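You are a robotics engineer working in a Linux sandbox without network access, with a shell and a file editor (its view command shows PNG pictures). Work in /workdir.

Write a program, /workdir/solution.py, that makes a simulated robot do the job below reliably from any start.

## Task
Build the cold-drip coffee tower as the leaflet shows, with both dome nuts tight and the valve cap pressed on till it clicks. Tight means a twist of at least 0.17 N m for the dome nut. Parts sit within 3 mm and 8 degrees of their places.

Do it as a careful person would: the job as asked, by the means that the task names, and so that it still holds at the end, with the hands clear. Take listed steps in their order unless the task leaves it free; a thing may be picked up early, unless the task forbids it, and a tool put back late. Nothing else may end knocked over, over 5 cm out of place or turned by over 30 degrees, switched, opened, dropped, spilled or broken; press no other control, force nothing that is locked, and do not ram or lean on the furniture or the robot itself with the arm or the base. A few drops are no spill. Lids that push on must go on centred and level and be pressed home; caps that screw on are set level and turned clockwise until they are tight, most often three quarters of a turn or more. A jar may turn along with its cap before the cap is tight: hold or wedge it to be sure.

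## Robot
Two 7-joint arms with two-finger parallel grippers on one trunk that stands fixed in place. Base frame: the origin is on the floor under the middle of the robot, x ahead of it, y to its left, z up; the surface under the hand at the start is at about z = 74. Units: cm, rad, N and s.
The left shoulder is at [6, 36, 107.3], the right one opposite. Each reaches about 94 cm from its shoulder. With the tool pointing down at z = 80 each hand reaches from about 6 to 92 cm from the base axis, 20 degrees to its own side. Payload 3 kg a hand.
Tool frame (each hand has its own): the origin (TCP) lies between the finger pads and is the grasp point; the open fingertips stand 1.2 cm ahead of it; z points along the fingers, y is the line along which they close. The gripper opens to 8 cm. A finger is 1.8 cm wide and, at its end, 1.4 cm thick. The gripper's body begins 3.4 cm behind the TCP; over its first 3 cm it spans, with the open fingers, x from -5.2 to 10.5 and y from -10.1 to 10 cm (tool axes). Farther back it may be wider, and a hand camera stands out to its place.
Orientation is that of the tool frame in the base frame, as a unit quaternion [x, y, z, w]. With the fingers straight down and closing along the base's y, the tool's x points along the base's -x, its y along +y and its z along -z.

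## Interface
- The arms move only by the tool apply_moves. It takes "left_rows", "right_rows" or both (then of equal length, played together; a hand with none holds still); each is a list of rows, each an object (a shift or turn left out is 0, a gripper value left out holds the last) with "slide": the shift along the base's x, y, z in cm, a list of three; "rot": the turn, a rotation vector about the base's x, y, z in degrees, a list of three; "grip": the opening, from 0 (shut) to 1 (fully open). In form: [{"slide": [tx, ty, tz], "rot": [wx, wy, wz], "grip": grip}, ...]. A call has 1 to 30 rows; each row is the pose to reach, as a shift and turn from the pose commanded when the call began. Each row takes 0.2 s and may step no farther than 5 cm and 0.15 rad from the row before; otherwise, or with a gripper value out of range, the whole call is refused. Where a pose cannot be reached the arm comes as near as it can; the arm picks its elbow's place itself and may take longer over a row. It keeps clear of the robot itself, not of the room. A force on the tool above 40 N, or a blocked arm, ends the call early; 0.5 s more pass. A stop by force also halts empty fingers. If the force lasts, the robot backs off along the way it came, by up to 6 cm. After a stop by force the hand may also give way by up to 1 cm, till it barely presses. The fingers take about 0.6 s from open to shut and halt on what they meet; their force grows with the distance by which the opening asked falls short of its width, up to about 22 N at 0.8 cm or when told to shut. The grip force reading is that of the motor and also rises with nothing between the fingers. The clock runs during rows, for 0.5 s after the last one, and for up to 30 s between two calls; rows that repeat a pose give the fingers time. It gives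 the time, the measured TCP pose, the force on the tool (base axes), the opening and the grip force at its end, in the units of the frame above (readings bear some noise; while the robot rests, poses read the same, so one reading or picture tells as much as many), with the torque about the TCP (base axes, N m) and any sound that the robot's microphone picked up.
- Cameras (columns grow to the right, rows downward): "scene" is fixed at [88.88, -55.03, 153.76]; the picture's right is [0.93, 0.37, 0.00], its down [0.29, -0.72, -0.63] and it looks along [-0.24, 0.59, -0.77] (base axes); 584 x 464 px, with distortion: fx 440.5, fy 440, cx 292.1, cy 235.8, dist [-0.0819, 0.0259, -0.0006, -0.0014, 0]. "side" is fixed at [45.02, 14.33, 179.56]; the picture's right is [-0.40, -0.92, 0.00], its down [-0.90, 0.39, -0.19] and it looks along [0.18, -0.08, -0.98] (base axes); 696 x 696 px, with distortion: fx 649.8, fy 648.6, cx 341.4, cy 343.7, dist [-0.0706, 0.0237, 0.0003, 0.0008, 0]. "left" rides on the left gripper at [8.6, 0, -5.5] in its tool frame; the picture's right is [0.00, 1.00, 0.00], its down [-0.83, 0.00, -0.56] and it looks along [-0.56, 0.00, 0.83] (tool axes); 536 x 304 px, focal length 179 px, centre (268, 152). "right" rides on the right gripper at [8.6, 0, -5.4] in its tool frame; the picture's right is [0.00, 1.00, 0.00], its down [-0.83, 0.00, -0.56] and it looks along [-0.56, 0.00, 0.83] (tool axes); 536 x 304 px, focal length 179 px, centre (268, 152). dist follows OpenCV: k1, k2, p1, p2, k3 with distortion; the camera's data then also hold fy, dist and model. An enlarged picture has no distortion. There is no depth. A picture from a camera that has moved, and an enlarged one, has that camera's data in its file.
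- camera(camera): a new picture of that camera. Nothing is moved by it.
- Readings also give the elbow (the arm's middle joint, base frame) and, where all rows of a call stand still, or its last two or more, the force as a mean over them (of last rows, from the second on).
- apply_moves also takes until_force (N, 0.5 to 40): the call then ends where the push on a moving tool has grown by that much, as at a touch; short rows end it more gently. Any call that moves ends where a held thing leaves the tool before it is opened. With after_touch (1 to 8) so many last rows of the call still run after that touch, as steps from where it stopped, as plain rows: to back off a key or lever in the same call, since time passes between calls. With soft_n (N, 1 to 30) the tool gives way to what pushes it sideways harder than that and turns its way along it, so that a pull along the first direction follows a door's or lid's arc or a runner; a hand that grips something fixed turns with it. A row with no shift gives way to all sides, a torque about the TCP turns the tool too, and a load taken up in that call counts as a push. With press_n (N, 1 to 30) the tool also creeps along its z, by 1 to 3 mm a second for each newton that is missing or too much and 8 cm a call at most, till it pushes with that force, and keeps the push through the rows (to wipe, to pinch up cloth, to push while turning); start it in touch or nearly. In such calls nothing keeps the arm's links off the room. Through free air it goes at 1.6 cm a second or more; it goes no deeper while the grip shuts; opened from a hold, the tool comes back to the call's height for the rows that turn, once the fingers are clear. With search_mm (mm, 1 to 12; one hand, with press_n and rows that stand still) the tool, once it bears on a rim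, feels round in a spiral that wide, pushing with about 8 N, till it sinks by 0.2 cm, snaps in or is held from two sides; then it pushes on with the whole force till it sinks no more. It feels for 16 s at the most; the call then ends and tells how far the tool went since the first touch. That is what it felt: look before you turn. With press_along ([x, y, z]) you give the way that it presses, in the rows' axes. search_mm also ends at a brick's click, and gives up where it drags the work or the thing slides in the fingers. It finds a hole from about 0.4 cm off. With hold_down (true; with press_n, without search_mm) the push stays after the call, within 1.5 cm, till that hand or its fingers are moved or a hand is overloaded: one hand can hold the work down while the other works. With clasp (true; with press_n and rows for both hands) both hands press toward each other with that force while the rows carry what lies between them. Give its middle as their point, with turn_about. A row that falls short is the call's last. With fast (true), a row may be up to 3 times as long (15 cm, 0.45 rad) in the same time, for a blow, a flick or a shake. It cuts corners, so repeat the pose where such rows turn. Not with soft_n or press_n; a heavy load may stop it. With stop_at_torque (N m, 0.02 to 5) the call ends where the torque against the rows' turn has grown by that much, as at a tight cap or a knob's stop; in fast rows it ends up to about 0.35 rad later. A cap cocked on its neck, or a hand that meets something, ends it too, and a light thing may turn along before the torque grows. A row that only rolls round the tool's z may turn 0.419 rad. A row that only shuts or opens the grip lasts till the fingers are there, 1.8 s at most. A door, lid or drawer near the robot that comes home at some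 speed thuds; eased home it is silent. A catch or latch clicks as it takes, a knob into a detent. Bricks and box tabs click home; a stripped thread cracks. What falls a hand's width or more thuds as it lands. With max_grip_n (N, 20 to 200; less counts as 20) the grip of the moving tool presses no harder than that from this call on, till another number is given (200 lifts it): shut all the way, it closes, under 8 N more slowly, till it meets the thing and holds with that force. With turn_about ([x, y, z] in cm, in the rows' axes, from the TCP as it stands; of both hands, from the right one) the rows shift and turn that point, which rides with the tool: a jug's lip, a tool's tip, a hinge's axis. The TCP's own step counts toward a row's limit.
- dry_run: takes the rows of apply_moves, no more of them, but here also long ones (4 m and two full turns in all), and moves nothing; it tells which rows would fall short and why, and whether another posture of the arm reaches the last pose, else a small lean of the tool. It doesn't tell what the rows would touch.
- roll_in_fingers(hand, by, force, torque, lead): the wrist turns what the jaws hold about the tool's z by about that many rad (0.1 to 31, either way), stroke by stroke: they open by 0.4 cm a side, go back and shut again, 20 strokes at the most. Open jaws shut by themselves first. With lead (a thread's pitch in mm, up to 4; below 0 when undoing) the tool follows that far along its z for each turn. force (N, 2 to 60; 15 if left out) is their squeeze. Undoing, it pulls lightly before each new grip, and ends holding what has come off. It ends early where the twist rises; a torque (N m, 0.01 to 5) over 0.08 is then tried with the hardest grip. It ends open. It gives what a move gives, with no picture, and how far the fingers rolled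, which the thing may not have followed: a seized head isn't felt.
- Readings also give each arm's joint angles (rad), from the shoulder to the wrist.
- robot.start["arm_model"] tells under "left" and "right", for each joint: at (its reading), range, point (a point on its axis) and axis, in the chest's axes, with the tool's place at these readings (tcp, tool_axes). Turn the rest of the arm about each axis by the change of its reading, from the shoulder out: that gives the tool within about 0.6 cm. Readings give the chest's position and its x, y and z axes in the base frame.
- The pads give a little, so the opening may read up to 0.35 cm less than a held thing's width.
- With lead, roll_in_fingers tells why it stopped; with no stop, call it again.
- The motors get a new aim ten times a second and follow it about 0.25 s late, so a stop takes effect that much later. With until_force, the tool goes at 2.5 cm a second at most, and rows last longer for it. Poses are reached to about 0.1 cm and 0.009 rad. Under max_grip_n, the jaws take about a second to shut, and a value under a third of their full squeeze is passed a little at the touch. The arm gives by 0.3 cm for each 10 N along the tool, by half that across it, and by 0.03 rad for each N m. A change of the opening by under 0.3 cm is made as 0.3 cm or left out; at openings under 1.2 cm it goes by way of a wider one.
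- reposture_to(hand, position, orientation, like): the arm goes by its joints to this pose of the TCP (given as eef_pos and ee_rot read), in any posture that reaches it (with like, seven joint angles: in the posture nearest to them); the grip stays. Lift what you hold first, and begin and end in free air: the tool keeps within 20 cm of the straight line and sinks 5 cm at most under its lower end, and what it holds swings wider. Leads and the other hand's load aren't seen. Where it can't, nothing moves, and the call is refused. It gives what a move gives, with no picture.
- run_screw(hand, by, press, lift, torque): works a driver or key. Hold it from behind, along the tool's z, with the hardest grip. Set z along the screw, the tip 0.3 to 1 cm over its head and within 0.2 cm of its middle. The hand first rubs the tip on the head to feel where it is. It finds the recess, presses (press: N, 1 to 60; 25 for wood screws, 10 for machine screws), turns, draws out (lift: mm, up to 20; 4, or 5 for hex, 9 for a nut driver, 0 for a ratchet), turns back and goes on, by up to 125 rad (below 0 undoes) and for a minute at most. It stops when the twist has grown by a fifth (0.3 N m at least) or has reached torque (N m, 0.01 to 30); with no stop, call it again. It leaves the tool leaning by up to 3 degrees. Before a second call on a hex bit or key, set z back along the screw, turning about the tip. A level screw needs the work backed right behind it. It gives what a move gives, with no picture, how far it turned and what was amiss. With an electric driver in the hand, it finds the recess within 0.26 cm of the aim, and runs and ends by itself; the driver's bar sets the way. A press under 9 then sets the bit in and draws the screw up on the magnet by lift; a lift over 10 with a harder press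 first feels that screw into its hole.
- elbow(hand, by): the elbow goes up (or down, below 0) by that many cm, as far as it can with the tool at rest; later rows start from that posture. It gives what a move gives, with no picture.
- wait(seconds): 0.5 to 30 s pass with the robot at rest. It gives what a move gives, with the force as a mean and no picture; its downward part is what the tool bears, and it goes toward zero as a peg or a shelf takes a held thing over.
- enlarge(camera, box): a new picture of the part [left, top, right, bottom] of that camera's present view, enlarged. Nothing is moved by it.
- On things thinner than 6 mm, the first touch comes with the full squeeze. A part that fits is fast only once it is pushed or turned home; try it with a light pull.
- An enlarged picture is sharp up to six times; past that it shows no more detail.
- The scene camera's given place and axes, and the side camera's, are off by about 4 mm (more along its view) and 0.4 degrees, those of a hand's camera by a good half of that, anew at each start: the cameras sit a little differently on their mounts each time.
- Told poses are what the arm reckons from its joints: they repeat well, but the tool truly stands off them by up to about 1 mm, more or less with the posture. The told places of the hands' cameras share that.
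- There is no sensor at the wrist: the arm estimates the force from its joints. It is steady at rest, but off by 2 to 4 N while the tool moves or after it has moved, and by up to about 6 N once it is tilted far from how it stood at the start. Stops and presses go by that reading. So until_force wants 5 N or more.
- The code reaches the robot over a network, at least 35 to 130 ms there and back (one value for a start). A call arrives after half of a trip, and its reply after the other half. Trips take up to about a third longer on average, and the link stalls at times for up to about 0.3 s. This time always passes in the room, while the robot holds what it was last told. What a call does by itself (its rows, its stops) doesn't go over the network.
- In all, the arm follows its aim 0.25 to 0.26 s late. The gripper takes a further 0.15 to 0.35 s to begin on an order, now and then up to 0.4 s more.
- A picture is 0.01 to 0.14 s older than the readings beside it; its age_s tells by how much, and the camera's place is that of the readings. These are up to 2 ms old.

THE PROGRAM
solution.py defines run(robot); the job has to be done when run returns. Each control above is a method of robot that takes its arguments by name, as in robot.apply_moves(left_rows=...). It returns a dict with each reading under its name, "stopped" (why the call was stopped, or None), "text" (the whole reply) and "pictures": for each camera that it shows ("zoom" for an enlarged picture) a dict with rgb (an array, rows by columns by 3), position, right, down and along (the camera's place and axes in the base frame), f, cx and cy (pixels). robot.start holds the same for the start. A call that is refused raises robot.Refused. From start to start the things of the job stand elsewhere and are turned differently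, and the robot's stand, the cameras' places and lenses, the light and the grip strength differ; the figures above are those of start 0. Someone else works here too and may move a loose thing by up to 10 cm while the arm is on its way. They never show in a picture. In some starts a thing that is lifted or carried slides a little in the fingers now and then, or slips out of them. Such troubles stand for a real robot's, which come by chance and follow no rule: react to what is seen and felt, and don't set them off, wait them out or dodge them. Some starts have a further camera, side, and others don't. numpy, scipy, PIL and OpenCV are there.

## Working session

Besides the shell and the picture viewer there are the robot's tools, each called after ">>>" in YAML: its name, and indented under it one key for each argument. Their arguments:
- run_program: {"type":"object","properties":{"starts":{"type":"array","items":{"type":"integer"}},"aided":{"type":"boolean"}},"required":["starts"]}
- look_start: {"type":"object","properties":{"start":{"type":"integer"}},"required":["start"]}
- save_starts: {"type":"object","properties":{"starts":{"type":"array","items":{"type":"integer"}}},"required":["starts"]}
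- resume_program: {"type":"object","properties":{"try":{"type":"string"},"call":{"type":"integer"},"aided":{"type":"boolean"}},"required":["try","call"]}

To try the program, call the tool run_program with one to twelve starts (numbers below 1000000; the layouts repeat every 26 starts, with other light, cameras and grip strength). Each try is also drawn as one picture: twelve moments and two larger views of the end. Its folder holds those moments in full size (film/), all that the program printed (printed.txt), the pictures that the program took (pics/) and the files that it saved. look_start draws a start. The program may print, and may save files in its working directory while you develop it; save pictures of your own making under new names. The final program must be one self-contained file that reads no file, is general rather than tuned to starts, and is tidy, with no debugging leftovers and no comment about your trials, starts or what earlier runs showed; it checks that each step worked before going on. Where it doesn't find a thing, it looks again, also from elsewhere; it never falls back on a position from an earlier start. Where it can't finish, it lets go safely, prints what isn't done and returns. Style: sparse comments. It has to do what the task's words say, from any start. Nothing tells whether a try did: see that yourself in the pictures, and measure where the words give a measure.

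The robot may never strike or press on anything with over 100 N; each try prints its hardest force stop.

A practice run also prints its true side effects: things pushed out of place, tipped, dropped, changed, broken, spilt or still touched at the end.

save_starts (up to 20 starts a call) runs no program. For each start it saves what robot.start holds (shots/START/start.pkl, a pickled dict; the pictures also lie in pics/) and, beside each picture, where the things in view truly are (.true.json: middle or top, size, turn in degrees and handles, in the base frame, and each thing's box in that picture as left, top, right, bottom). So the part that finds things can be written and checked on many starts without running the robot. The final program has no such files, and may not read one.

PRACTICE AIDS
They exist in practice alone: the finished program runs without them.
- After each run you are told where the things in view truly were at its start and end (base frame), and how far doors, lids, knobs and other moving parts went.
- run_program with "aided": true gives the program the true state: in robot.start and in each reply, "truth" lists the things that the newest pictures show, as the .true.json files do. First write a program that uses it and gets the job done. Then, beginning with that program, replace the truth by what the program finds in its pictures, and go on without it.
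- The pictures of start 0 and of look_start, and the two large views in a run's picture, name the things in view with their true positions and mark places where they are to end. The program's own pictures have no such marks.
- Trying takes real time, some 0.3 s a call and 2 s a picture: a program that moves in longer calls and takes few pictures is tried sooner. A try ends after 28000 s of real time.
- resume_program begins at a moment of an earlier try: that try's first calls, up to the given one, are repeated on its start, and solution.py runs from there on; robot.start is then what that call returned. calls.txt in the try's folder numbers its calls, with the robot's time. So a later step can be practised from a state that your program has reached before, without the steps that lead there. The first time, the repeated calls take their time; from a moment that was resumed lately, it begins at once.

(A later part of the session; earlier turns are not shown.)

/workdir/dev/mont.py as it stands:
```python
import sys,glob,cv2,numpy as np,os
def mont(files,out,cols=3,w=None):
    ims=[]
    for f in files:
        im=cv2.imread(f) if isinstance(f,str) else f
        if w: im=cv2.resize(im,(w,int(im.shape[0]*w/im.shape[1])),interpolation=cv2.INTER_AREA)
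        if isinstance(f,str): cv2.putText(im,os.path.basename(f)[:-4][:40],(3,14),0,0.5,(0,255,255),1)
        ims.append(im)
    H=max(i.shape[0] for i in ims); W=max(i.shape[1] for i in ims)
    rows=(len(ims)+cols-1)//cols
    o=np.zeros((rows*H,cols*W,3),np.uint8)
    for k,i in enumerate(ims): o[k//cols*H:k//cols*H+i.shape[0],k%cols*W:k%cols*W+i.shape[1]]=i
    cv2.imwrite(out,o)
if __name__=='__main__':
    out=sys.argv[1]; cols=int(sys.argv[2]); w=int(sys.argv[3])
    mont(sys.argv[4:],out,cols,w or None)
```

```bash
cd /workdir && cat dev/p9_build.py
```

```text
# ---------------------------------------------------------------- building

HOVER = 2.2
TIGHT = 0.19
RETRY_SHIFTS = np.array([(0, 0, 0), (0, 0, 0), (0.17, 0, 0), (-0.17, 0, 0), (0, 0.17, 0), (0, -0.17, 0)])


class Builder(World):
    def __init__(self, robot):
        super().__init__(robot)
        self.tried = []

    def place_of(self, step):
        kind, side, z = STEPS[step]
        return Body(kind, self.tower[0].T @ pose((side * POST_X, 0, z)))

    def parents(self, step):
        return [self.tower[k] for k in PARENTS[step]]

    def mouth(self, step, body):
        """Where a member of the tower takes the part of that step."""
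        place = self.place_of(step)
        x = POST_X * round(carry(inverse(body.T), place.T[:3, 3])[0] / POST_X) * (body.width > POST_X)
        return np.r_[carry(body.T, (x, 0, 3.0 if place.kind == 'needle' else body.height))[:2], place.T[2, 3]]

    def seat_of(self, step, end):
        """The planned end pose, brought onto the parts that take it as they now stand."""
        kind, parents = STEPS[step][0], self.parents(step)
        mouths = [self.mouth(step, body) for body in parents[:2 if kind == 'shelf' else 1]]
        line = mouths[0] - mouths[1] if kind == 'shelf' else parents[0].T[:3, 0]
        turn = 0 if kind in ROUND else (np.degrees(np.arctan2(line[1], line[0])) - yaw_of(end) + 45) % 90 - 45
        return pose(np.mean(mouths, 0), spin(Z, turn) @ end[:3, :3])

    def goal(self, step, scene, tower):
        place, grip = self.place_of(step), GRIPS[STEPS[step][0]]
        site = self.rig.arms, place.at(shifted(place.T, grip.drop * Z)), scene, grip.depth + HOVER - grip.drop, retreat(place)
        if place.kind != 'nut':
            return Site(*site)
        posts = [body for body in tower if body.kind == 'upper post']
        return NutSite(sorted(posts, key=lambda post: post is not tower[PARENTS[step][0]]), *site)

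    def plan(self, step, tower, loose):
        """The part that is best taken for a step, its ways to its place, and that place."""
        options = []
        for part in loose:
            rest = [body for body in loose if body is not part]
            if part.kind == STEPS[step][0] and not any(covers(body, part) for body in rest):
                scene = Scene(tower + rest + self.fixtures, clutter=self.clutter)
                goal = self.goal(step, scene, tower)
                if part.kind == 'nut' and on_seat(part, goal.part):
                    part.T = pose(part.T[:3, 3], goal.part.T[:3, :3])
                    return part, transfers(goal, goal), goal
                options.append((part, transfers(Site(self.rig.arms, part, scene), goal), goal))
        if not options:
            raise Lost(f'no {STEPS[step][0]} is found')
        return min(options, key=lambda option: price(option[1]))

    def awkward(self):
        """The parts that will not go straight to their places when their turn comes, with those places."""
        tower, loose, found = list(self.tower), list(self.loose), []
        for step in range(len(tower) - 1, len(STEPS)):
            if any(part.kind == STEPS[step][0] for part in loose):
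                part, ways, goal = self.plan(step, tower, loose)
                loose.remove(part)
                if price(ways) > 8:
                    found.append((part, goal, price(ways)))
            tower.append(self.place_of(step))
        return found

    def spots(self, part):
        """Poses in which the part could be put down for a while, the handiest first."""
        scene, spots = Scene(self.bodies(part), clutter=self.clutter), []
        grid = np.array([(x, y, TABLE + 1.0) for x in range(44, 81, 2) for y in range(-44, 45, 2)])
        room = np.min([body.distance(grid) for body in scene.bodies] + [scene.room(grid) + 1], 0) - part.radius
        for k in np.argsort(np.hypot(grid[:, 0] - 56, grid[:, 1] / 2) / 4 - np.minimum(room, 6)):
            if room[k] > 0.5 and len(spots) < 10 and all(np.linalg.norm(grid[k] - spot) > 11 for spot in spots):
                spots.append(grid[k])
        vessel, poses = part.kind in VESSELS, []
        for holder in self.fixtures:
            for x in (4.6, -4.6) if vessel and holder.kind == 'holder' else ():
                if all(body.distance(carry(holder.T, (x, 0, 6))) > 3.3 for body in self.bodies(part, holder)):
                    poses.append(holder.T @ pose((x, 0, 0.9)))
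        yaws = range(0, 360, 45) if vessel else (0,) if part.kind in ROUND else (0, 45, 90, 135)
        return poses + [shifted(resting(part.kind, rest, yaw).T, spot * (1, 1, 0))
                        for rest in (VESSEL_RESTS[1:] if vessel else UPRIGHT) for spot in spots for yaw in yaws]

    def stage(self, part, goal, now):
        """Puts a part down where it is easier to bring to its goal from, if there is such a place."""
        arms, scene = self.rig.arms, Scene(self.bodies(part), clutter=self.clutter)
        source, best = Site(arms, part, scene), (np.inf, None)
        for T in self.spots(part):
            ways = transfers(source, Site(arms, part.at(T), scene))
            if price(ways) < min(best[0], now - 1):
                worst = max(price(ways), price(transfers(Site(arms, part.at(T), goal.scene), goal, (6, 0))))
                best = min(best, (worst, ways), key=lambda pair: pair[0])
            if best[0] < 5.5:
                break
        if best[0] < now - 1:
            way = self.choose(best[1])
            self.pick(part, way)
            self.put_down(way.hand, way.end)
            self.tried = []
        return best[0] < now - 1

    def choose(self, ways):
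        """The best way, counting against it those like it that have just failed."""
        way = min(ways, key=lambda way: way.cost + sum(1 + 2 * (way.number == old.number)
                                                       for old in self.tried if old.hand == way.hand))
        self.tried.append(way)
        return way

    def grasp(self, part, way):
        rig, hand, grip = self.rig, way.hand, GRIPS[part.kind]
        self.travel(hand, backed(part.T @ way.hold, BACK_OFF), grip.width + grip.gap)
        for _ in range(3):
            seen = part.at(part.T)
            if refit(seen, rig.watch(hand, part.skin()), self.bodies(part), 0.7) < 0.45:
                raise Lost(f'the {part.kind} is no longer where it was')
            moved, part.T = np.abs(seen.skin() - part.skin()).max(), seen.T
            rig.settle(hand, backed(part.T @ way.hold, BACK_OFF if moved > 0.5 else BACK_OFF - 1))
            if moved <= 0.5:
                break
        if rig.feel(hand, backed(part.T @ way.hold, 0.3), 10, 0.5):
            raise Lost(f'the hand met something on its way to the {part.kind}')
        rig.settle(hand, part.T @ way.hold)
        hold = inverse(part.T) @ rig.tool(hand)
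        if not -0.65 < rig.jaws(hand, 0) - grip.width < 0.2:
            raise Lost(f'the {part.kind} is not in the fingers')
        self.loose.remove(part)
        self.held[hand], self.origin = (part, hold), part.T

    def pick(self, part, way):
        self.grasp(part, way)
        self.rig.move(way.hand, shifted(self.rig.tool(way.hand), LIFT * Z), step=1.5)
        self.look_at_held(way.hand)

    def look_at_held(self, hand):
        self.track_held(hand, self.rig.watch(hand, self.in_hands()[0].skin()))

    def release(self, hand):
        rig, (part, hold) = self.rig, self.held.pop(hand)
        part.T = rig.tool(hand) @ inverse(hold)
        self.loose.append(part)
        self.withdraw(hand, GRIPS[part.kind].width + GRIPS[part.kind].gap, retreat(part))

    def withdraw(self, hand, opening, by=BACK_OFF):
        if self.rig.gripping(hand):
            self.rig.jaws(hand, opening)
        self.rig.move(hand, backed(self.rig.tool(hand), by), step=1.5)

    def put_down(self, hand, end):
        rig, part = self.rig, self.held[hand][0]
        self.travel(hand, shifted(end, LIFT * Z) @ self.held[hand][1])
        self.look_at_held(hand)
        for shift in RETRY_SHIFTS[1:]:
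            rig.settle(hand, shifted(end, shift + (LIFT - 1) * Z) @ self.held[hand][1])
            rig.feel(hand, shifted(end, shift - 0.8 * Z) @ self.held[hand][1], 6)
            if self.in_hands()[0].T[2, 3] - end[2, 3] < 0.8:
                break
        self.release(hand)
        refit(part, rig.watch(hand, part.skin()), self.bodies(part))
        self.park(hand)

    def aim(self, hand, step, end):
        """Looks at the held part together with what takes it, and gives its end pose."""
        part, parents = self.in_hands()[0], self.parents(step)
        points = np.vstack([body.skin() for body in parents])
        views = self.rig.watch(hand, np.vstack([part.skin(), points[np.linalg.norm(points - end[:3, 3], axis=1) < 11]]))
        self.track_held(hand, views)
        if part.kind != 'shelf':
            self.track(parents, views)
        return self.seat_of(step, end)

    def insert(self, hand, step, end):
        """Brings the held part into its seat."""
        rig, part, grip = self.rig, self.held[hand][0], GRIPS[STEPS[step][0]]

        def over(height, shift=0):
            return shifted(end, height * Z + shift) @ self.held[hand][1]

        def seated():
            return abs(self.in_hands()[0].T[2, 3] - end[2, 3] - grip.drop - grip.stand / 2) < 0.35 + grip.stand / 2

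        end = self.seat_of(step, end)
        self.travel(hand, over(grip.depth + HOVER))
        self.track_base(hand)
        end = self.aim(hand, step, end)
        for shift in RETRY_SHIFTS:
            rig.move(hand, over(grip.depth + 1.0), step=1.2)
            end = self.aim(hand, step, end)
            rig.settle(hand, over(grip.depth + 0.45, shift))
            if part.kind == 'lid':
                if rig.feel(hand, over(grip.depth - 1.0, shift), 7):
                    continue
                self.look_at_held(hand)
                if angle(part.T[:3, 2], Z) > 4:
                    continue
                end = pose(self.mouth(step, self.parents(step)[1]), end[:3, :3])
                rig.settle(hand, over(grip.depth - 1.2))
            met = rig.feel(hand, over(grip.drop or -0.8, shift), 8)
            if met and not seated() and part.width < 1.5:
                rig.feel_round(hand)
            if seated() and (met or grip.drop):
                return end
        rig.move(hand, over(grip.depth + HOVER), step=1.2)
        raise Trouble(f'the {part.kind} does not go into its seat')

    def steady(self, hand, post, hold):
        """Takes hold of a post from the side and brings it upright and square."""
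        rig, step = self.rig, self.tower.index(post) - 1
        self.travel(hand, backed(post.T @ hold, BACK_OFF), 3.6)
        self.track_base(hand)
        self.track([post], rig.watch(hand, post.skin()))
        place = self.place_of(step).T
        square = place @ pose(R=spin(Z, 90 * round((yaw_of(post.T) - yaw_of(place)) / 90)))
        T = pose((post.T @ hold)[:3, 3], (square @ hold)[:3, :3])
        rig.settle(hand, backed(T, BACK_OFF - 1))
        if rig.feel(hand, T, 10, 0.5) or not 1.7 < rig.jaws(hand, 0) < 2.3:
            raise Trouble('the post is not in the fingers')
        rig.settle(hand, shifted(square @ hold, (rig.tool(hand) - square @ hold)[2, 3] * Z))
        post.T = square

    def free_turn(self, hand, seated, axis, way):
        """How many degrees the hand can turn round the nut, anticlockwise (1) or clockwise (-1)."""
        path = np.array([turned(seated, spin(Z, way * turn), axis) for turn in range(5, 171, 5)])
        scene = self.scene(hand)
        scene.balls[:, 3] -= 0.4
        ease, gap = self.rig.arms[hand].sweep(self.rig.joints(hand), path, scene, hand_balls(3.7))
        return 5 * int(np.cumprod((ease > 0) & (gap > 0.1)).sum())

    def tighten(self, hand, end):
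        """Turns the nut down in strokes, till one after the other is stopped at once by its twist."""
        rig, start, (nut, hold) = self.rig, self.rig.tool(hand), self.held[hand]
        axis, lowest = (start @ inverse(hold))[:3, 3], min((end @ hold)[2, 3] - start[2, 3], 0)
        forth = self.free_turn(hand, shifted(start, lowest * Z), axis, -1)
        back = min(self.free_turn(hand, shifted(start, lowest * Z), axis, 1), 170 - forth)
        if back + forth < 45:
            raise Trouble('there is no room to turn the nut')
        nut.T, at, total, firm = end, 0.0, 0.0, 0
        self.loose.append(self.held.pop(hand)[0])

        def sweep(to, opening=None, step=7.0, **options):
            turns = np.linspace(at, to, int(abs(to - at) / step) + 2)[1:]
            sunk = np.maximum(-0.05 - (total + (opening is None) * (at - turns)) / 3600, lowest)
            path = np.array([shifted(turned(start, spin(Z, turn), axis), z * Z) for turn, z in zip(turns, sunk)])
            stopped = rig.play({hand: path}, opening, **options)
            return stopped, to + np.degrees(difference(path[-1], rig.tool(hand))[1][2])

        while total < 8.5 * 360 and (firm < 3 or total < 5 * 360):
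            stopped, reached = sweep(8 - forth, stop_at_torque=TIGHT)
            firm = firm + 1 if stopped and at - reached < 40 else 0
            total, at = total + max(at - reached, 30), reached
            rig.jaws(hand, 3.7)
            at = sweep(back, 3.7)[1]
            if not 2.25 < rig.jaws(hand, 0) < 2.7:
                raise Lost('the nut is not in the fingers')
        sweep(back - 37, step=3.0)
        self.withdraw(hand, 3.7, retreat(nut))

    def press_cap(self, hand, end):
        rig = self.rig
        for force in (14, 20, 26):
            if 'snap' not in rig.sounds:
                rig.feel(hand, shifted(end, -1.0 * Z) @ self.held[hand][1], force, 0.2)
        if 'snap' not in rig.sounds:
            raise Trouble('the cap did not click')

    def verify(self, hand, part, end):
        """Takes the part as built in, if it is seen to sit in its place."""
        turns = [2 * X, 2 * Y] + ([] if part.kind in ROUND else [2 * Z])
        motions, views = motions_at(end[:3, 3], turns, [0.08 * X, 0.08 * Y, 0.25 * Z]), []
        for vantage in [None] + vantages(self.rig.arms[hand], part.centre, 20, self.scene(hand), 2):
            if vantage is not None:
                self.travel(hand, vantage)
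            points, part.T = part.at(end).skin(), end
            views += [self.rig.look(hand, points)] if views else self.rig.watch(hand, points)
            share = best_fit(part, leanings(part), views, self.bodies(part), motions, 0.4)
            off, lean = part.T[:3, 3] - end[:3, 3], angle(part.T[:3, 2], Z) / (2 if part.kind == 'needle' else 1)
            if share > part.fair_share and abs(off[2]) < 0.3 and np.hypot(*off[:2]) < 0.5 and lean < 5:
                part.T[2, 3] = end[2, 3]
                self.loose.remove(part)
                self.tower.append(part)
                return
        if share > part.fair_share:
            raise Trouble(f'the {part.kind} does not sit in its place')
        self.loose.remove(part)
        self.missing.append(part.kind)
        raise Lost(f'the {part.kind} is not in its place')

    def screw_on(self, step, part, way, goal):
        hand, helper, own = way.hand, other(way.hand), self.parents(step)[0]
        post, hold = goal.steady[hand, way.number]
        if on_seat(part, goal.part):
            self.steady(helper, post, hold)
            self.grasp(part, way)
            end = self.seat_of(step, way.end)
        else:
            self.pick(part, way)
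            self.travel(hand, self.rig.arms[hand].home)
            self.steady(helper, post, hold)
            end = self.insert(hand, step, way.end)
        self.tighten(hand, end)
        if post is not own:
            for _, hold, _ in side_holds(self.rig.arms[hand], own, self.scene(hand))[:1]:
                self.steady(hand, own, hold)
                self.withdraw(hand, 3.6)
        self.withdraw(helper, 3.6)
        self.park(helper)
        return end

    def set_on(self, step, part, way):
        rig, hand = self.rig, way.hand
        if part.kind == 'shelf':
            self.travel(hand, shifted(way.end, (GRIPS['shelf'].depth + HOVER) * Z) @ way.hold)
            self.track_base(hand)
            self.track(self.parents(step), rig.watch(hand, np.vstack([post.skin() for post in self.parents(step)])))
        self.pick(part, way)
        rig.sounds = ''
        end = self.insert(hand, step, way.end)
        if part.kind == 'cap':
            self.press_cap(hand, end)
        self.release(hand)
        return end

    def do_step(self, step):
        part, ways, goal = self.plan(step, self.tower, self.loose)
        if price(ways) > 8 and not on_seat(part, goal.part) and self.stage(part, goal, price(ways)):
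            part, ways, goal = self.plan(step, self.tower, self.loose)
        if not ways:
            raise Lost(f'no way is found to bring the {part.kind} to its place')
        way = self.choose(ways)
        end = self.screw_on(step, part, way, goal) if part.kind == 'nut' else self.set_on(step, part, way)
        self.verify(way.hand, part, end)
        self.tried = []
        self.park(way.hand)

    def let_go(self):
        """Puts back what is held and takes both hands out of the way."""
        rig = self.rig
        for hand in sorted(HANDS, key=lambda hand: hand in self.held):
            if hand in self.held and rig.width(hand) < 0.5 * GRIPS[self.held[hand][0].kind].width:
                self.missing.append(self.held.pop(hand)[0].kind)
            if hand in self.held:
                self.put_down(hand, self.origin)
            elif not self.parked(hand):
                self.withdraw(hand, rig.width(hand) + 1.2)
            self.park(hand)

    def build(self):
        unsure = True
        for _ in range(8):
            try:
                if self.calibrated:
                    self.let_go()
                if unsure:
                    self.survey()
                    unsure = False
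                pending = self.awkward()
                while len(self.tower) <= len(STEPS):
                    pending = [entry for entry in pending if entry[0] in self.loose and not self.stage(*entry)]
                    self.do_step(len(self.tower) - 1)
                return
            except Trouble as trouble:
                print('Trying again:', trouble)
                unsure = unsure or isinstance(trouble, Lost)


def on_seat(part, place):
    return np.linalg.norm(part.centre - place.centre) < 1.5


def covers(upper, lower):
    """Whether a thing lies on another."""
    return upper.kind == lower.kind == 'shelf' and upper.distance(lower.skin() + 1.2 * Z).min() < -0.3


def run(robot):
    Builder(robot).build()
```

```bash
cd /workdir && cat dev/all4.sh dev/two.sh dev/all.sh; cat dev/t4.py | head -60; cat dev/t13.py; cat dev/lib.py | head -40
```

```text
export OMP_NUM_THREADS=1 OPENBLAS_NUM_THREADS=1; (python3 dev/t4.py 0 1 2 3 4 5 6 7 8 9 > v/o1.txt &  python3 dev/t4.py 10 11 12 13 14 15 16 17 18 19 > v/o2.txt; wait); cat v/o1.txt v/o2.txt
(python3 /workdir/dev/$1.py 0 $2 $3 $4 > /workdir/v/o0 2>&1 & python3 /workdir/dev/$1.py 1 $2 $3 $4 > /workdir/v/o1 2>&1; wait); sort /workdir/v/o0 /workdir/v/o1
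export OMP_NUM_THREADS=1 OPENBLAS_NUM_THREADS=1; (python3 dev/$1.py 0 1 2 3 4 5 6 7 8 9 > v/o1.txt 2>&1 &  python3 dev/$1.py 10 11 12 13 14 15 16 17 18 19 > v/o2.txt 2>&1; wait); cat v/o1.txt v/o2.txt | head -c 12000
exec(open('/workdir/dev/lib.py').read())
for s in map(int,sys.argv[1:]):
    V,D=views_of(s); B=[true_body(t) for t in truth_now(s,D)]; known=[]; line=''; t=time.time()
    for kind in ('base','full rack','leaflet','shelf','shelf','holder','tank','glass','flask','lid','sieve','funnel','filter','cap','nut','nut'):
        F=search(kind,V,known)
        if not F: line+=' %s NONE'%kind; continue
        m,b=F[0]; rest=[p for p in F if np.linalg.norm(p[1].centre-b.centre)>3]
        C=[o for o in B if o.kind==kind]; e=-1
        if C:
            o=min(C,key=lambda o:np.linalg.norm(b.centre-o.centre)); e=np.linalg.norm(b.centre-o.centre); dt=angle(b.T[:3,2],Z)-o.tilt
            if e<3: B.remove(o)
        line+=' %s %d/%d%s'%(kind[:4],m*100,100*rest[0][0] if rest else 0,' E%.1f,%d'%(e,dt) if (e>.35 or e>0 and abs(dt)>3) and kind!='nut' else '')
        known.append(b)
    print(s,'%.0fs'%(time.time()-t),line,flush=True); pickle.dump([(b.kind,b.T) for b in known],open('dev/found%d.pkl'%s,'wb'))
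    mont([overlay(V[i],known,k=1,step=.4)[::-1,::-1] for i in (4,5,2,1)],'v/s%d.png'%s,2)
"""fallen search against the reference poses; t13.py half [kinds] [rank]"""
exec(open('/workdir/dev/lib.py').read())
if os.path.exists('/workdir/dev/try.py'): exec(open('/workdir/dev/try.py').read())
R=[r for r in pickle.load(open('/workdir/v/ref%s.pkl'%sys.argv[1],'rb')) if r[5]>.5]
kinds=sys.argv[2].split(',') if len(sys.argv)>2 and sys.argv[2]!='all' else None
def apart(a,b):
    if a.kind=='shelf': return np.linalg.norm(a.centre-b.centre), max(min(x,180-x) for x in (angle(a.T[:3,0],b.T[:3,0]),angle(a.T[:3,2],b.T[:3,2])))
    return np.linalg.norm(a.centre-b.centre), angle(a.T[:3,2],b.T[:3,2])
for run,n,g,V in drop_groups(sorted({r[0] for r in R})):
    E=[r for r in R if r[:2]==(run,n) and (not kinds or any(k in r[2] for k in kinds)) and (angle(r[3][:3,2],Z)>3 or r[3][2,3]>74.6 or 'post' in r[2] or 'every' in sys.argv)]
    if not E: continue
    V=V()
    for _,_,kind,T,K,m,_ in E:
        K=[Body(*k) for k in K]; b=Body(kind,T); at=b.centre+(5,-4,0); box=(at[0]-18,at[0]+18,at[1]-18,at[1]+18); t0=time.time()
        if 'rank' in sys.argv:
            C=candidates(kind,Stack(V,K,box),fallen_rests(kind),40); D=[apart(b,c) for c in C]
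            r=[i for i,(e,a) in enumerate(D) if e<1.1 and a<(16 if b.height>4 else 30)]
            print(kind,run[9:],n,'t%d'%angle(T[:3,2],Z),'|',r[0] if r else 'BAD',flush=True)
        else:
            F=search(kind,V,K,box,True); e,a=apart(b,F[0][1]) if F else (9,9)
            print(kind,run[9:],n,'t%d'%angle(T[:3,2],Z),'|','ok' if e<.4 and a<(6 if b.height>4 else 16) else 'BAD %.2f/%.2f e%.1f a%d'%(F[0][0] if F else 0,m,e,a),'| %.0f'%(time.time()-t0),flush=True)
import glob
for _f in sorted(glob.glob('/workdir/dev/p[0-9]_*.py'))+['/workdir/dev/dbg.py']: exec(compile(open(_f).read(),_f,'exec'))
np.set_printoptions(precision=2,suppress=True,linewidth=170)
```

```bash
cd /workdir && cat dev/t8.py; cat dev/dbg.py; cat dev/x_drop.py
```

```text
"""kinematic mock: whole executive without vision"""
exec(open('/workdir/dev/lib.py').read())
import traceback
VERB='-v' in sys.argv
class Mock:
    class Refused(Exception): pass
    def __init__(s,D):
        s.start=dict(D['start']); s.A={h:Arm(s.start,h) for h in HANDS}; s.q={h:np.array(s.start[h+'_joint angles']) for h in HANDS}; s.w={h:8. for h in HANDS}; s.clock=0; s.b=None; s.notes=[]; s.turned=0
        s.start.update(s.read())
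    def T(s,h): return s.A[h].chain(s.q[h][None])[0][0]
    def read(s,**k):
        r=dict(stopped=None,clock=s.clock,text='')
        for h in HANDS:
            T=s.T(h); r.update({h+'_eef_pos':T[:3,3].tolist(),h+'_ee_rot':Rotation.from_matrix(T[:3,:3]).as_quat().tolist(),h+'_joint angles':s.q[h].tolist(),h+'_gripper_width':s.w[h],h+'_torque':[0,0,(.3 if h==s.turner else -.3) if s.turned>2100 and s.w[s.turner]<3 else 0] if s.turned else [0,0,0]})
        r.update(k); return r
    def camera(s,camera):
        T=s.T(camera); R=T[:3,:3]
        return dict(pictures={camera:dict(rgb=np.zeros((304,536,3)),position=carry(T,CAMERA_AT),right=R@Y,down=R@np.cross(CAMERA_AXIS,Y),along=R@CAMERA_AXIS,f=179.3,cx=268.,cy=152.)})
    def enlarge(s,camera,box): return dict(pictures=dict(zoom=dict(s.camera(camera)['pictures'][camera],rgb=np.zeros((4,4,3)))))
    def wait(s,seconds): s.clock+=seconds; return s.read()
    def reposture_to(s,hand,position,orientation,like): s.q[hand]=np.array(like); s.clock+=3; s.notes.append('R'); return s.read()
    def apply_moves(s,left_rows=None,right_rows=None,**o):
        for h,rows in(('left',left_rows),('right',right_rows)):
            if not rows: continue
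            assert len(rows)<=30
            T0=last=s.T(h)
            for i,r in enumerate(rows):
                T=pose(T0[:3,3]+r.get('slide',0),Rotation.from_rotvec(r.get('rot',[0,0,0]),degrees=True).as_matrix()@T0[:3,:3]); d,w=difference(last,T); last=T
                assert np.linalg.norm(d)<=5 and np.linalg.norm(w)<=.15,(d,w)
                s.q[h]=s.A[h].follow(T[None],s.q[h][None],4)[0]
                if 'grip' in r:
                    s.w[h]=r['grip']*8
                    if r['grip']==0: s.w[h]=s.expect(h)
                if 'stop_at_torque' in o:
                    s.turned+=np.degrees(np.linalg.norm(w)); s.turner=h
                    if s.turned>2340: return s.read(stopped='asked')
            e=np.linalg.norm(difference(s.T(h),T)[0])
            if e>.2: s.notes.append('short %.1f'%e)
            s.clock+=(.2*len(rows)+.6)/(2 if left_rows and right_rows else 1)
        return s.read(heard='snap')
    def expect(s,h):
        p=s.T(h)[:3,3]
        if s.turned and h==s.turner and p[2]>100: return 2.45
        b=min(s.b.loose+s.b.tower,key=lambda b:b.distance(p)); return GRIPS[b.kind].width-.05
fit=lambda *a,**k:.6
refit=lambda *a,**k:.9
Rig.panorama=lambda self,hand:View(self.enlarge(hand,[0,0,1,1]))
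Rig.look=lambda self,hand,p:View(self.enlarge(hand,[0,0,1,1]))
calibrate=lambda b,v,o:(np.eye(4),.6)
_feel=Rig.feel
def feel(self,hand,T,force,step=.3):
    k=sys._getframe(1).f_code.co_name
    return k=='insert' and force==8 and (_feel(self,hand,shifted(T,(self.robot.b.held[hand][0].kind!='filter')*.8*Z),force,step) or True) or _feel(self,hand,shifted(T,{'insert':0 if self.robot.b.held[hand][0].kind=='filter' else 0,'put_down':.8}[k]*Z) if k in('insert','put_down') else T,force,step)
Rig.feel=feel
def th(self,hand,views): self.held[hand][0].T=self.in_hands()[0].T
World.track_held=th
_pick=Builder.pick
def pick(self,part,way):
    self.rig.robot.turned=0
    if VERB or way.cost>7 or np.linalg.norm(way.end[:2,3]-self.tower[0].T[:2,3])>8 or part.kind=='nut': self.rig.robot.notes.append('%s %s%s'%(part.kind,describe(way,part),' STAGE' if np.linalg.norm(way.end[:2,3]-self.tower[0].T[:2,3])>8 else ''))
    _pick(self,part,way)
Builder.pick=pick
_ft=Builder.free_turn
def ft(self,*a):
    r=_ft(self,*a); self.rig.robot.notes.append('t%d'%r); return r
Builder.free_turn=ft
LAST=['']
def init(self,*a): LAST[0]=a[0]+' '+'>'.join(f.name for f in traceback.extract_stack()[-6:-1])
Trouble.__init__=init
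def let_go(self): raise SystemError(LAST[0])
_route=Arm.route; ROUTES=[]
def route(self,*a):
    ROUTES.append((self,)+a); pickle.dump(ROUTES,open('/workdir/v/routes%d.pkl'%s,'wb')); return _route(self,*a)
if '-r' in sys.argv or os.environ.get('ROUTES'): Arm.route=route
Builder.let_go=let_go
for s in [int(a) for a in sys.argv[1:] if a.isdigit()]:
    ROUTES.clear(); D=load_data(s); K=world_of(s); cf='/workdir/v/clutter%d.npy'%s
    if not os.path.exists(cf): np.save(cf,clutter_map(views_of(s)[0],K))
    C=np.load(cf); M=Mock(D); B=M.b=Builder(M); t=time.time()
    def find(views,B=B,K=K):
        B.tower=[K[0]]; B.loose=[b for b in K if b.kind in GRIPS]; B.fixtures=[b for b in K[1:] if b.kind not in GRIPS]; B.missing=[]
    B.find=find; _cm=clutter_map; clutter_map=lambda *a:C
    try: B.build()
    except SystemError as e: M.notes.append(str(e))
    except Exception: M.notes.append(traceback.format_exc()[-400:])
    clutter_map=_cm
    print(s,'tower',len(B.tower)-1,'sim %.0f real %.0f'%(M.clock,time.time()-t),' | '.join(n for n in M.notes if n!='R')[-900:],flush=True)
import glob,pickle,json,sys,os,time
sys.path.insert(0,'/workdir/dev')
from mont import mont
def load_data(s):
    f=[g for g in glob.glob(f'/workdir/runs/*_start{s}/data.pkl') if int(os.path.basename(os.path.dirname(g))[:3]) in (8,16,17)][0]
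    return pickle.load(open(f,'rb'))
NAMES={'tower base':'base','coffee flask':'flask','flask funnel':'funnel','tower shelf':'shelf','brew glass':'glass','filter disc':'filter','drip sieve':'sieve','dome nut':'nut','water tank':'tank','valve needle':'needle','tank lid':'lid'}
def truth(s):
    o={}
    for f in sorted(glob.glob(f'/workdir/shots/{s}/pics/*.true.json')):
        d=json.load(open(f))['things']
        for t in d: o[(t['name'],tuple(t['centre']))]=t
    return list(o.values())
def true_body(t):
    b=Body(NAMES.get(t['name'],t['name'])); b.T=pose(np.array(t['centre'])-Z*b.height/2,spin(Z,t['yaw'])); b.tilt=t['tilt']; return b
def loadpic(f):
    c=json.load(open(f[:-4]+'.json')); c['rgb']=cv2.imread(f)[...,::-1].copy(); return c
def rgb_of(view):
    g,r,b=np.moveaxis(view.image/LEVELS,2,0); return np.clip(np.exp(np.dstack([g+b/2,g,g+r/2]))-16,0,255).astype(np.uint8)
def overlay(view,bodies,others=(),k=2,img=None,step=0.25,crop=None):
    im=rgb_of(view) if img is None else img
    im=cv2.resize((255*(im/255.)**.75).astype(np.uint8),None,fx=k,fy=k,interpolation=cv2.INTER_CUBIC)
    al=[]
    for b in bodies:
        P,uv,n,tone,o=view.edges(b,[x for x in list(others)+list(bodies) if x is not b],step); al.append(uv)
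        for p,oo in zip((uv+.5)*k-.5,o): cv2.circle(im,(int(p[0]*16),int(p[1]*16)),14,(0,255,0) if oo else (255,255,0),-1,cv2.LINE_AA,4)
    if crop is not None and len(np.vstack(al)):
        a=np.vstack(al); lo=np.maximum((a.min(0)-crop)*k,0).astype(int); hi=((a.max(0)+crop)*k).astype(int); im=im[lo[1]:hi[1],lo[0]:hi[0]]
    return np.ascontiguousarray(im)
def fitsize(im,w,h):
    s=min(w/im.shape[1],h/im.shape[0]); return cv2.resize(im,None,fx=s,fy=s,interpolation=cv2.INTER_AREA if s<1 else cv2.INTER_CUBIC)
def cal_of(s,D=None,verbose=False,use=range(6)):
    D=D or load_data(s); M={}
    tb=[true_body(t) for t in D['start']['truth'] if t['name']=='tower base'][0]
    for h in HANDS:
        vs=[View(p) for p in D['log'] if p['hand']==h and p['tag'] in ['cal%d'%k for k in use]]
        vs+=survey_views(D,{h:np.eye(4) for h in HANDS})[HANDS.index(h)::2]
        b=tb.at(shifted(tb.T,[.3,-.2,0])); M[h],q=calibrate(b,vs,[])
        if verbose:
            res=[]
            for v in vs:
                v.T=v.told@M[h]; c=b.at(b.T.copy()); fit(c,[v],[],motions_at(c.centre,[Z],[X*.3,Y*.3]),.1); res.append(np.linalg.norm(c.centre-b.centre))
            print(s,h[0],'err',b.centre-tb.centre,round(yaw_of(b.T)-yaw_of(tb.T),1),'q %.2f'%q,M[h][:3,3],np.degrees(rotvec(M[h][:3,:3])),np.array(res))
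    return M
def survey_views(D,M):
    out=[]
    for k in range(3):
        for h in HANDS:
            wide=[p for p in D['log'] if p['hand']==h and p['tag']=='wide%d'%k][0]
            tiles=[p for p in D['log'] if p['hand']==h and p['tag']=='survey%d'%k]
            out.append(View(mosaic(wide,tiles),M[h]))
    return out
def views_of(s):
    MM=pickle.load(open('/workdir/dev/mounts.pkl','rb')); D=load_data(s); return survey_views(D,MM[s]),D
def truth_now(s,D):
    o={}
    for t in truth(s): o[(t['name'],tuple(np.round(np.array(t['centre'])/3)))]=t
    for t in D['start']['truth']:
        if not any(np.linalg.norm(np.array(t['centre'])-u['centre'])<1.5 and u['name']==t['name'] for u in o.values()): o[(t['name'],len(o))]=t
    return list(o.values())
def ortho(V,z=74.5,res=.25,box=(30,104,-70,62)):
    xs=np.arange(box[1],box[0],-res); ys=np.arange(box[3],box[2],-res); g=np.dstack([*np.meshgrid(xs,ys,indexing='ij'),np.full((len(xs),len(ys)),z)])
    best=np.full(g.shape[:2],1e9); out=np.zeros(g.shape,np.uint8)
    for v in V:
        uv=v.project(g); d=np.where(v.shows(uv),np.linalg.norm(g-v.eye,axis=2),1e9); m=d<best; best[m]=d[m]; out[m]=sample(rgb_of(v),uv)[m]
    return out
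def world_of(s):
    K=[Body(k,T) for k,T in pickle.load(open('/workdir/dev/found%d.pkl'%s,'rb'))]
    r=[b for b in K if b.kind=='full rack'][0]; K.remove(r); K.append(Body('rack',r.T))
    K+=[Body(k,r.T@pose((x,0,z))) for k,x,z in RACKED]
    return K
def describe(t,part):
    P=part.T@t.hold; Q=t.end@t.hold
    return '%s c%.1f lean %d/%d'%(t.hand[0],t.cost,angle(P[:3,2],-Z),angle(Q[:3,2],-Z))
def load_log(run): return pickle.load(open('/workdir/runs/%s/log.pkl'%run,'rb'))
def view_of(run,f,k=0):
    no,mount,screens,hand=f['views'][k]
    v=View(loadpic(zoom_file(run,no)),mount,[hand_body(*a) for a in screens]); v.no=no; v.hand=hand
    if k: v.slack=motions_at(v.eye,shifts=[.15*X,.15*Y,.03*Z])
    return v
def views_in(run,f): return [view_of(f.get('run',run),f,k) for k in range(len(f['views']))]
def others_in(f): return [Body(a,T) for a,T in f['others']]
def show_fits(run,F,k=1,cols=4,crop=None,which='after',raw=False,size=None,only=None):
    ims=[]
    for f in F:
      for v in views_in(run,f)[only or slice(None)]:
        im=overlay(v,[Body(f['kind'],f[which])],others_in(f),k=k,crop=crop,step=(100 if raw else .25) )
        if size: im=fitsize(im,*size)
        cv2.putText(im,'%d %s %s %d'%(f['no'],f['by'][:9],f['kind'],100*f['share']),(3,14),0,.45,(255,255,255),1,cv2.LINE_AA); ims.append(im)
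    mont(ims,'/workdir/v/a.png',cols)
def best_fits(L):
    o={}
    for f in L['fits']:
        key=(f['no'],f['kind'],f['by'],tuple(np.round(f['after'][:2,3]/4)) if f['by']=='track' else 0)
        if key not in o or f['by']=='refit' or (f['by']=='track_held' and f['share']>o[key]['share']+.08): o[key]=f
    return list(o.values())
@cache
def zoom_files(run):
    nos=[int(l.split()[0]) for l in open('/workdir/runs/%s/calls.txt'%run) if 'enlarge' in l]
    fs=sorted(glob.glob('/workdir/runs/%s/pics/*_zoom.png'%run),key=lambda f:int(os.path.basename(f).split('_')[0]))
    return dict(zip(nos[::-1],fs[::-1]))
def zoom_file(run,no): return zoom_files(run)[no]
def true_of(truth,body):
    T=[t for t in truth or [] if NAMES.get(t['name'],t['name'])==body.kind]
    t=min(T,key=lambda t:np.linalg.norm(body.centre-t['centre'])) if T else None
    return t if t and np.linalg.norm(body.centre-t['centre'])<6 else None
def run_survey(run):
    """raw panoramas and calibration zooms by hand"""
    files=sorted(glob.glob('/workdir/runs/%s/pics/*.png'%run),key=lambda f:int(os.path.basename(f).split('_')[0]))
    files=[f for f in files if not os.path.basename(f).startswith('000')][2:]
    wide={h:[] for h in HANDS}
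    for k in range(8):
        P=[loadpic(f) for f in files[5*k:5*k+5]]; wide[HANDS[k%2]].append(View(mosaic(P[0],P[1:])))
    return wide,dict(left=[View(loadpic(f)) for f in files[40:47]],right=[View(loadpic(f)) for f in files[47:54]])
def builder_of(run,step,n=0):
    S=[s for s in load_log(run)['states'] if len(s['tower'])-1==step][n]
    B=Builder.__new__(Builder); B.rig=Rig.__new__(Rig); B.rig.arms={h:Arm(S['start'],h) for h in HANDS}
    B.tower,B.loose,B.fixtures=([Body(k,T) for k,T in S[x]] for x in ('tower','loose','fixtures')); B.clutter=S['clutter']; B.held={}; B.missing=S['missing']
    return B
def ideal(s,step):
    D=load_data(s); K=world_of(s)
    B=Builder.__new__(Builder); B.rig=Rig.__new__(Rig); B.rig.arms={h:Arm(D['start'],h) for h in HANDS}; B.clutter=np.load('/workdir/v/clutter%d.npy'%s); B.held={}
    B.tower=[K[0]]; B.tower+=[B.place_of(k) for k in range(step)]; B.fixtures=[b for b in K[1:] if b.kind not in GRIPS]; B.loose=[b for b in K if b.kind in GRIPS]
    for k in range(step): B.loose.remove([b for b in B.loose if b.kind==STEPS[k][0]][0])
    return B
def why(B,part,h,n=6):
    H=holds_of(part.kind)[0].reshape(-1,4,4); T=part.T@H; a=B.rig.arms[h]; g=GRIPS[part.kind]; balls=hand_balls(g.width+g.gap)
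    q=a.posture(T); e=a.ease(T,q); ok=np.flatnonzero((e>0)&(Scene([]).clearance(carry(T,balls[:,:3]),balls[:,3])>.2)); print(h,'reachable',len(ok))
    O=B.bodies(part); G=np.array([np.minimum(Scene([o]).clearance(carry(T[ok],balls[:,:3]),balls[:,3]+0)+9*0,Scene([o]).clearance(*a.balls(q[ok]))) for o in O])
    for k in np.argsort(-G.min(0))[:n]: print('  lean %d pitch %d gap %.1f %s ease %.2f'%(angle(T[ok[k],:3,2],-Z),angle(H[ok[k],:3,2],-Z),G[:,k].min(),O[G[:,k].argmin()].kind,e[ok[k]]),T[ok[k],:3,0])
def panoramas(run,first,mounts,screens=None):
    """the eight panoramas taken after that call: left ones, then right ones"""
    files=sorted(glob.glob('/workdir/runs/%s/pics/*.png'%run),key=lambda f:int(os.path.basename(f).split('_')[0]))
    cams=[int(l.split()[0]) for l in open('/workdir/runs/%s/calls.txt'%run) if 'camera' in l and int(l.split()[0])>first][:8]
    out={h:[] for h in HANDS}
    for k,c in enumerate(cams):
        i=files.index(zoom_file(run,c+1)); P=[loadpic(f) for f in files[i-1:i+4]]; h=HANDS[k%2]
        sc=[hand_body(*a) for a in screens[4*(k%2)+k//2]] if screens else ()
        out[h].append(View(mosaic(P[0],P[1:]),mounts[h],sc))
    return out['left']+out['right']
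def drop_groups(runs=None):
    for run in runs or sorted(os.path.basename(r) for r in glob.glob('/workdir/runs/023_*')):
        M=load_log(run)['states'][0]['mounts']
        for n,g in enumerate(pickle.load(open('/workdir/runs/%s/drops.pkl'%run,'rb'))):
            yield run,n,g,(lambda run=run,g=g,M=M:panoramas(run,g['first'],M,g['screens']))

_GROUPS = ((0, 2, 4, 6, 11, 15), (1, 8, 5, 14, 16, 10), (3, 7, 9, 12, 13))
def _drops(self):
    self.survey(); _dump(self); rig = self.rig; out = []
    dice = np.random.default_rng(int(self.tower[0].T[0, 3] * 1000))
    for group in _GROUPS:
        events = []
        for step in group:
            try:
                tower = self.tower + [self.place_of(k) for k in range(step)]
                part, ways, goal = self.plan(step, tower, self.loose)
                if not ways or price(ways) > 12: _log('skip', part.kind); continue
                way = ways[0]; hand = way.hand; grip = GRIPS[part.kind]; origin = part.centre
                self.pick(part, way)
                balls = np.vstack([hand_balls(rig.width(hand)), np.insert(part.at(inverse(self.held[hand][1])).skin(), 3, 0, 1)])
                scene = self.scene(hand); scene.bodies = scene.bodies + tower[1:]
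                route = rig.arms[hand].route(rig.joints(hand), rig.tool(hand), shifted(way.end, (grip.depth + HOVER) * Z) @ self.held[hand][1], scene, balls)
                n = int(dice.integers(6, 10)); path = densely(rig.tool(hand), route, 4.5, eased=True)[:n]
                rows = [{'slide': s.tolist(), 'rot': np.degrees(t).tolist(), **({'grip': min((grip.width + 1) / 8, 1)} if k >= len(path) - 3 else {})} for k, (s, t) in enumerate(zip(*difference(rig.tool(hand), path)))]
                rig.call('apply_moves', **{hand + '_rows': rows})
                at = self.in_hands()[0]; self.held.pop(hand)
                _log('DROP', part.kind, origin, at.centre); events.append((part.kind, origin, at.T))
                rig.move(hand, shifted(rig.tool(hand), 4 * Z)); self.park(hand)
            except Trouble as t:
                for h in list(self.held): self.held.pop(h)
                try: self.let_go()
                except Trouble: pass
        first = _L['calls']; views = self.photograph(np.zeros(2))
        truth = {}
        for v in views['left'] + views['right']:
            for t in v.truth or []: truth[t['name'], tuple(np.round(t['centre'], 0))] = t
        out.append(dict(events=events, first=first, truth=list(truth.values()), known=[(b.kind, b.T) for b in self.bodies()], screens=[[b.args for b in v.screens] for v in views['left'] + views['right']]))
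        _pk.dump(out, open('drops.pkl', 'wb'))
        self.recheck(views['left'] + views['right'])
Builder.build = _drops
@_wrap(Rig, 'panorama')
def _(old, self, hand):
    v = old(self, hand); v.truth = self.now.get('truth'); return v
```

```bash
cd /workdir && mkdir -p bak && cp dev/found*.pkl bak/ && sed -i "s/'shelf','shelf','holder'/'shelf','shelf','rest','holder'/" dev/t4.py && sed -i "s/        known.append(b)/        if m>.5: known.append(b)/" dev/t4.py && sed -i "s/candidates(kind,Stack(V,K,box),fallen_rests(kind),40)/candidates(kind,Stack(V,K,box),True)/" dev/t13.py && ls dev/try.py 2>/dev/null; cat dev/try.py 2>/dev/null | head -5; time sh dev/all4.sh | cut -c1-260
```

```text
0 16s  base 121/0 full 104/70 leaf 117/84 shel 88/70 shel 70/25 rest 63/19 hold 88/39 tank 102/39 glas 103/91 flas 100/21 lid 103/42 siev 109/96 funn 135/47 filt 123/0 cap 128/49 nut 127/117 nut 117/58
1 16s  base 107/32 full 111/35 leaf 92/77 shel 118/92 shel 92/0 rest 76/27 hold 89/49 tank 108/40 glas 86/21 flas 84/0 lid 100/52 siev 100/87 funn 120/44 filt 114/35 cap 124/48 nut 119/111 nut 111/64
2 14s  base 122/0 full 97/63 leaf 124/0 shel 85/70 shel 70/38 rest 67/22 hold 91/35 tank 101/48 glas 102/30 flas 101/25 lid 74/34 siev 100/87 funn 134/44 filt 124/14 cap 126/50 nut 123/121 nut 121/57
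3 14s  base 112/0 full 110/70 leaf 91/76 shel 76/64 shel 64/36 rest 63/26 hold 83/34 tank 75/34 glas 90/14 flas 95/0 lid 97/23 siev 108/92 funn 126/49 filt 116/17 cap 108/44 nut 127/126 nut 126/56
4 16s  base 110/0 full 103/66 leaf 98/61 shel 78/60 shel 60/41 rest 28/22 hold 93/38 tank 83/52 glas 99/39 flas 95/25 lid 80/44 siev 119/96 funn 136/54 filt 122/13 cap 130/49 nut 135/118 nut 118/54
5 16s  base 102/0 full 106/57 leaf 118/99 shel 84/63 shel 63/31 rest 66/26 hold 84/19 tank 89/47 glas 92/53 flas 84/37 lid 82/44 siev 98/90 funn 118/38 filt 118/35 cap 114/48 nut 135/107 nut 107/56
6 17s  base 122/22 full 102/69 leaf 110/86 shel 92/79 shel 79/31 rest 51/19 hold 88/43 tank 98/50 glas 97/35 flas 101/0 lid 99/42 siev 110/90 funn 125/36 filt 128/18 cap 118/49 nut 131/131 nut 131/52
7 18s  base 106/0 full 108/69 leaf 85/73 shel 120/93 shel 93/0 rest 72/26 hold 85/52 tank 89/48 glas 98/38 flas 93/0 lid 104/60 siev 98/96 funn 133/35 filt 126/8 cap 117/54 nut 123/118 nut 118/63
8 19s  base 110/36 full 103/69 leaf 106/83 shel 111/88 shel 88/0 rest 71/25 hold 79/49 tank 103/26 glas 99/44 flas 103/0 lid 90/52 siev 107/96 funn 126/42 filt 124/17 cap 124/33 nut 124/121 nut 121/62
9 19s  base 119/0 full 104/68 leaf 119/89 shel 81/69 shel 69/31 rest 64/28 hold 84/37 tank 102/53 glas 97/42 flas 101/38 lid 90/42 siev 106/85 funn 130/57 filt 128/44 cap 132/62 nut 128/126 nut 126/55
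10 17s  base 110/36 full 112/76 leaf 104/84 shel 111/90 shel 90/0 rest 71/21 hold 85/44 tank 91/41 glas 99/34 flas 99/0 lid 108/44 siev 115/89 funn 138/48 filt 132/15 cap 131/60 nut 129/123 nut 123/62
11 14s  base 108/0 full 99/57 leaf 119/99 shel 116/71 shel 71/0 rest 74/21 hold 77/38 tank 89/65 glas 107/17 flas 95/30 lid 93/51 siev 104/85 funn 127/36 filt 118/58 cap 132/40 nut 131/128 nut 128/54
12 16s  base 107/23 full 105/67 leaf 93/73 shel 104/83 shel 83/16 rest 74/20 hold 94/47 tank 100/51 glas 98/93 E0.5,0 flas 98/31 lid 105/43 siev 97/89 funn 133/40 filt 128/19 cap 111/52 nut 106/104 nut 104/62
13 16s  base 115/0 full 106/73 leaf 116/107 shel 85/82 shel 82/31 rest 38/22 hold 85/39 tank 90/35 glas 102/24 flas 99/0 lid 96/43 siev 100/87 funn 129/48 filt 128/34 cap 114/73 nut 132/118 nut 118/50
14 16s  base 114/0 full 111/74 leaf 120/77 shel 111/74 shel 74/0 rest 26/24 hold 81/43 tank 99/25 glas 94/21 flas 103/0 lid 111/40 siev 115/90 funn 132/44 filt 133/0 cap 123/39 nut 130/130 nut 130/73
15 15s  base 119/57 full 103/0 leaf 99/92 shel 117/74 shel 74/0 rest 83/32 hold 77/33 tank 95/28 glas 95/9 flas 98/0 lid 90/40 siev 104/95 funn 132/39 filt 122/23 cap 119/52 nut 126/120 nut 120/52
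16 18s  base 117/0 full 111/72 leaf 126/101 shel 90/85 shel 85/24 rest 74/29 hold 86/32 tank 100/60 glas 69/37 E0.5,1 flas 98/0 lid 92/51 siev 113/100 funn 129/50 filt 117/14 cap 134/45 nut 136/131 nut 131/49
17 17s  base 114/0 full 98/43 leaf 81/68 shel 102/82 shel 82/0 rest 57/28 hold 80/45 tank 101/45 glas 94/20 flas 96/0 lid 92/55 siev 101/100 funn 125/39 filt 121/39 cap 119/50 nut 120/118 nut 118/49
18 18s  base 88/0 full 104/66 leaf 89/62 shel 109/73 shel 73/0 rest 40/30 hold 65/35 tank 91/37 glas 73/21 flas 93/0 lid 84/35 siev 94/91 E45.7,0 funn 100/43 E45.4,0 filt 102/0 cap 104/34 nut 134/105 nut 105/60
19 19s  base 110/28 full 108/71 leaf 98/80 shel 91/71 shel 71/0 rest 74/25 hold 80/55 tank 106/14 glas 86/26 flas 93/0 lid 114/46 siev 98/84 funn 128/40 filt 121/0 cap 114/54 nut 128/124 nut 124/67
real	2m50.698s
user	5m37.821s
sys	0m0.945s
```

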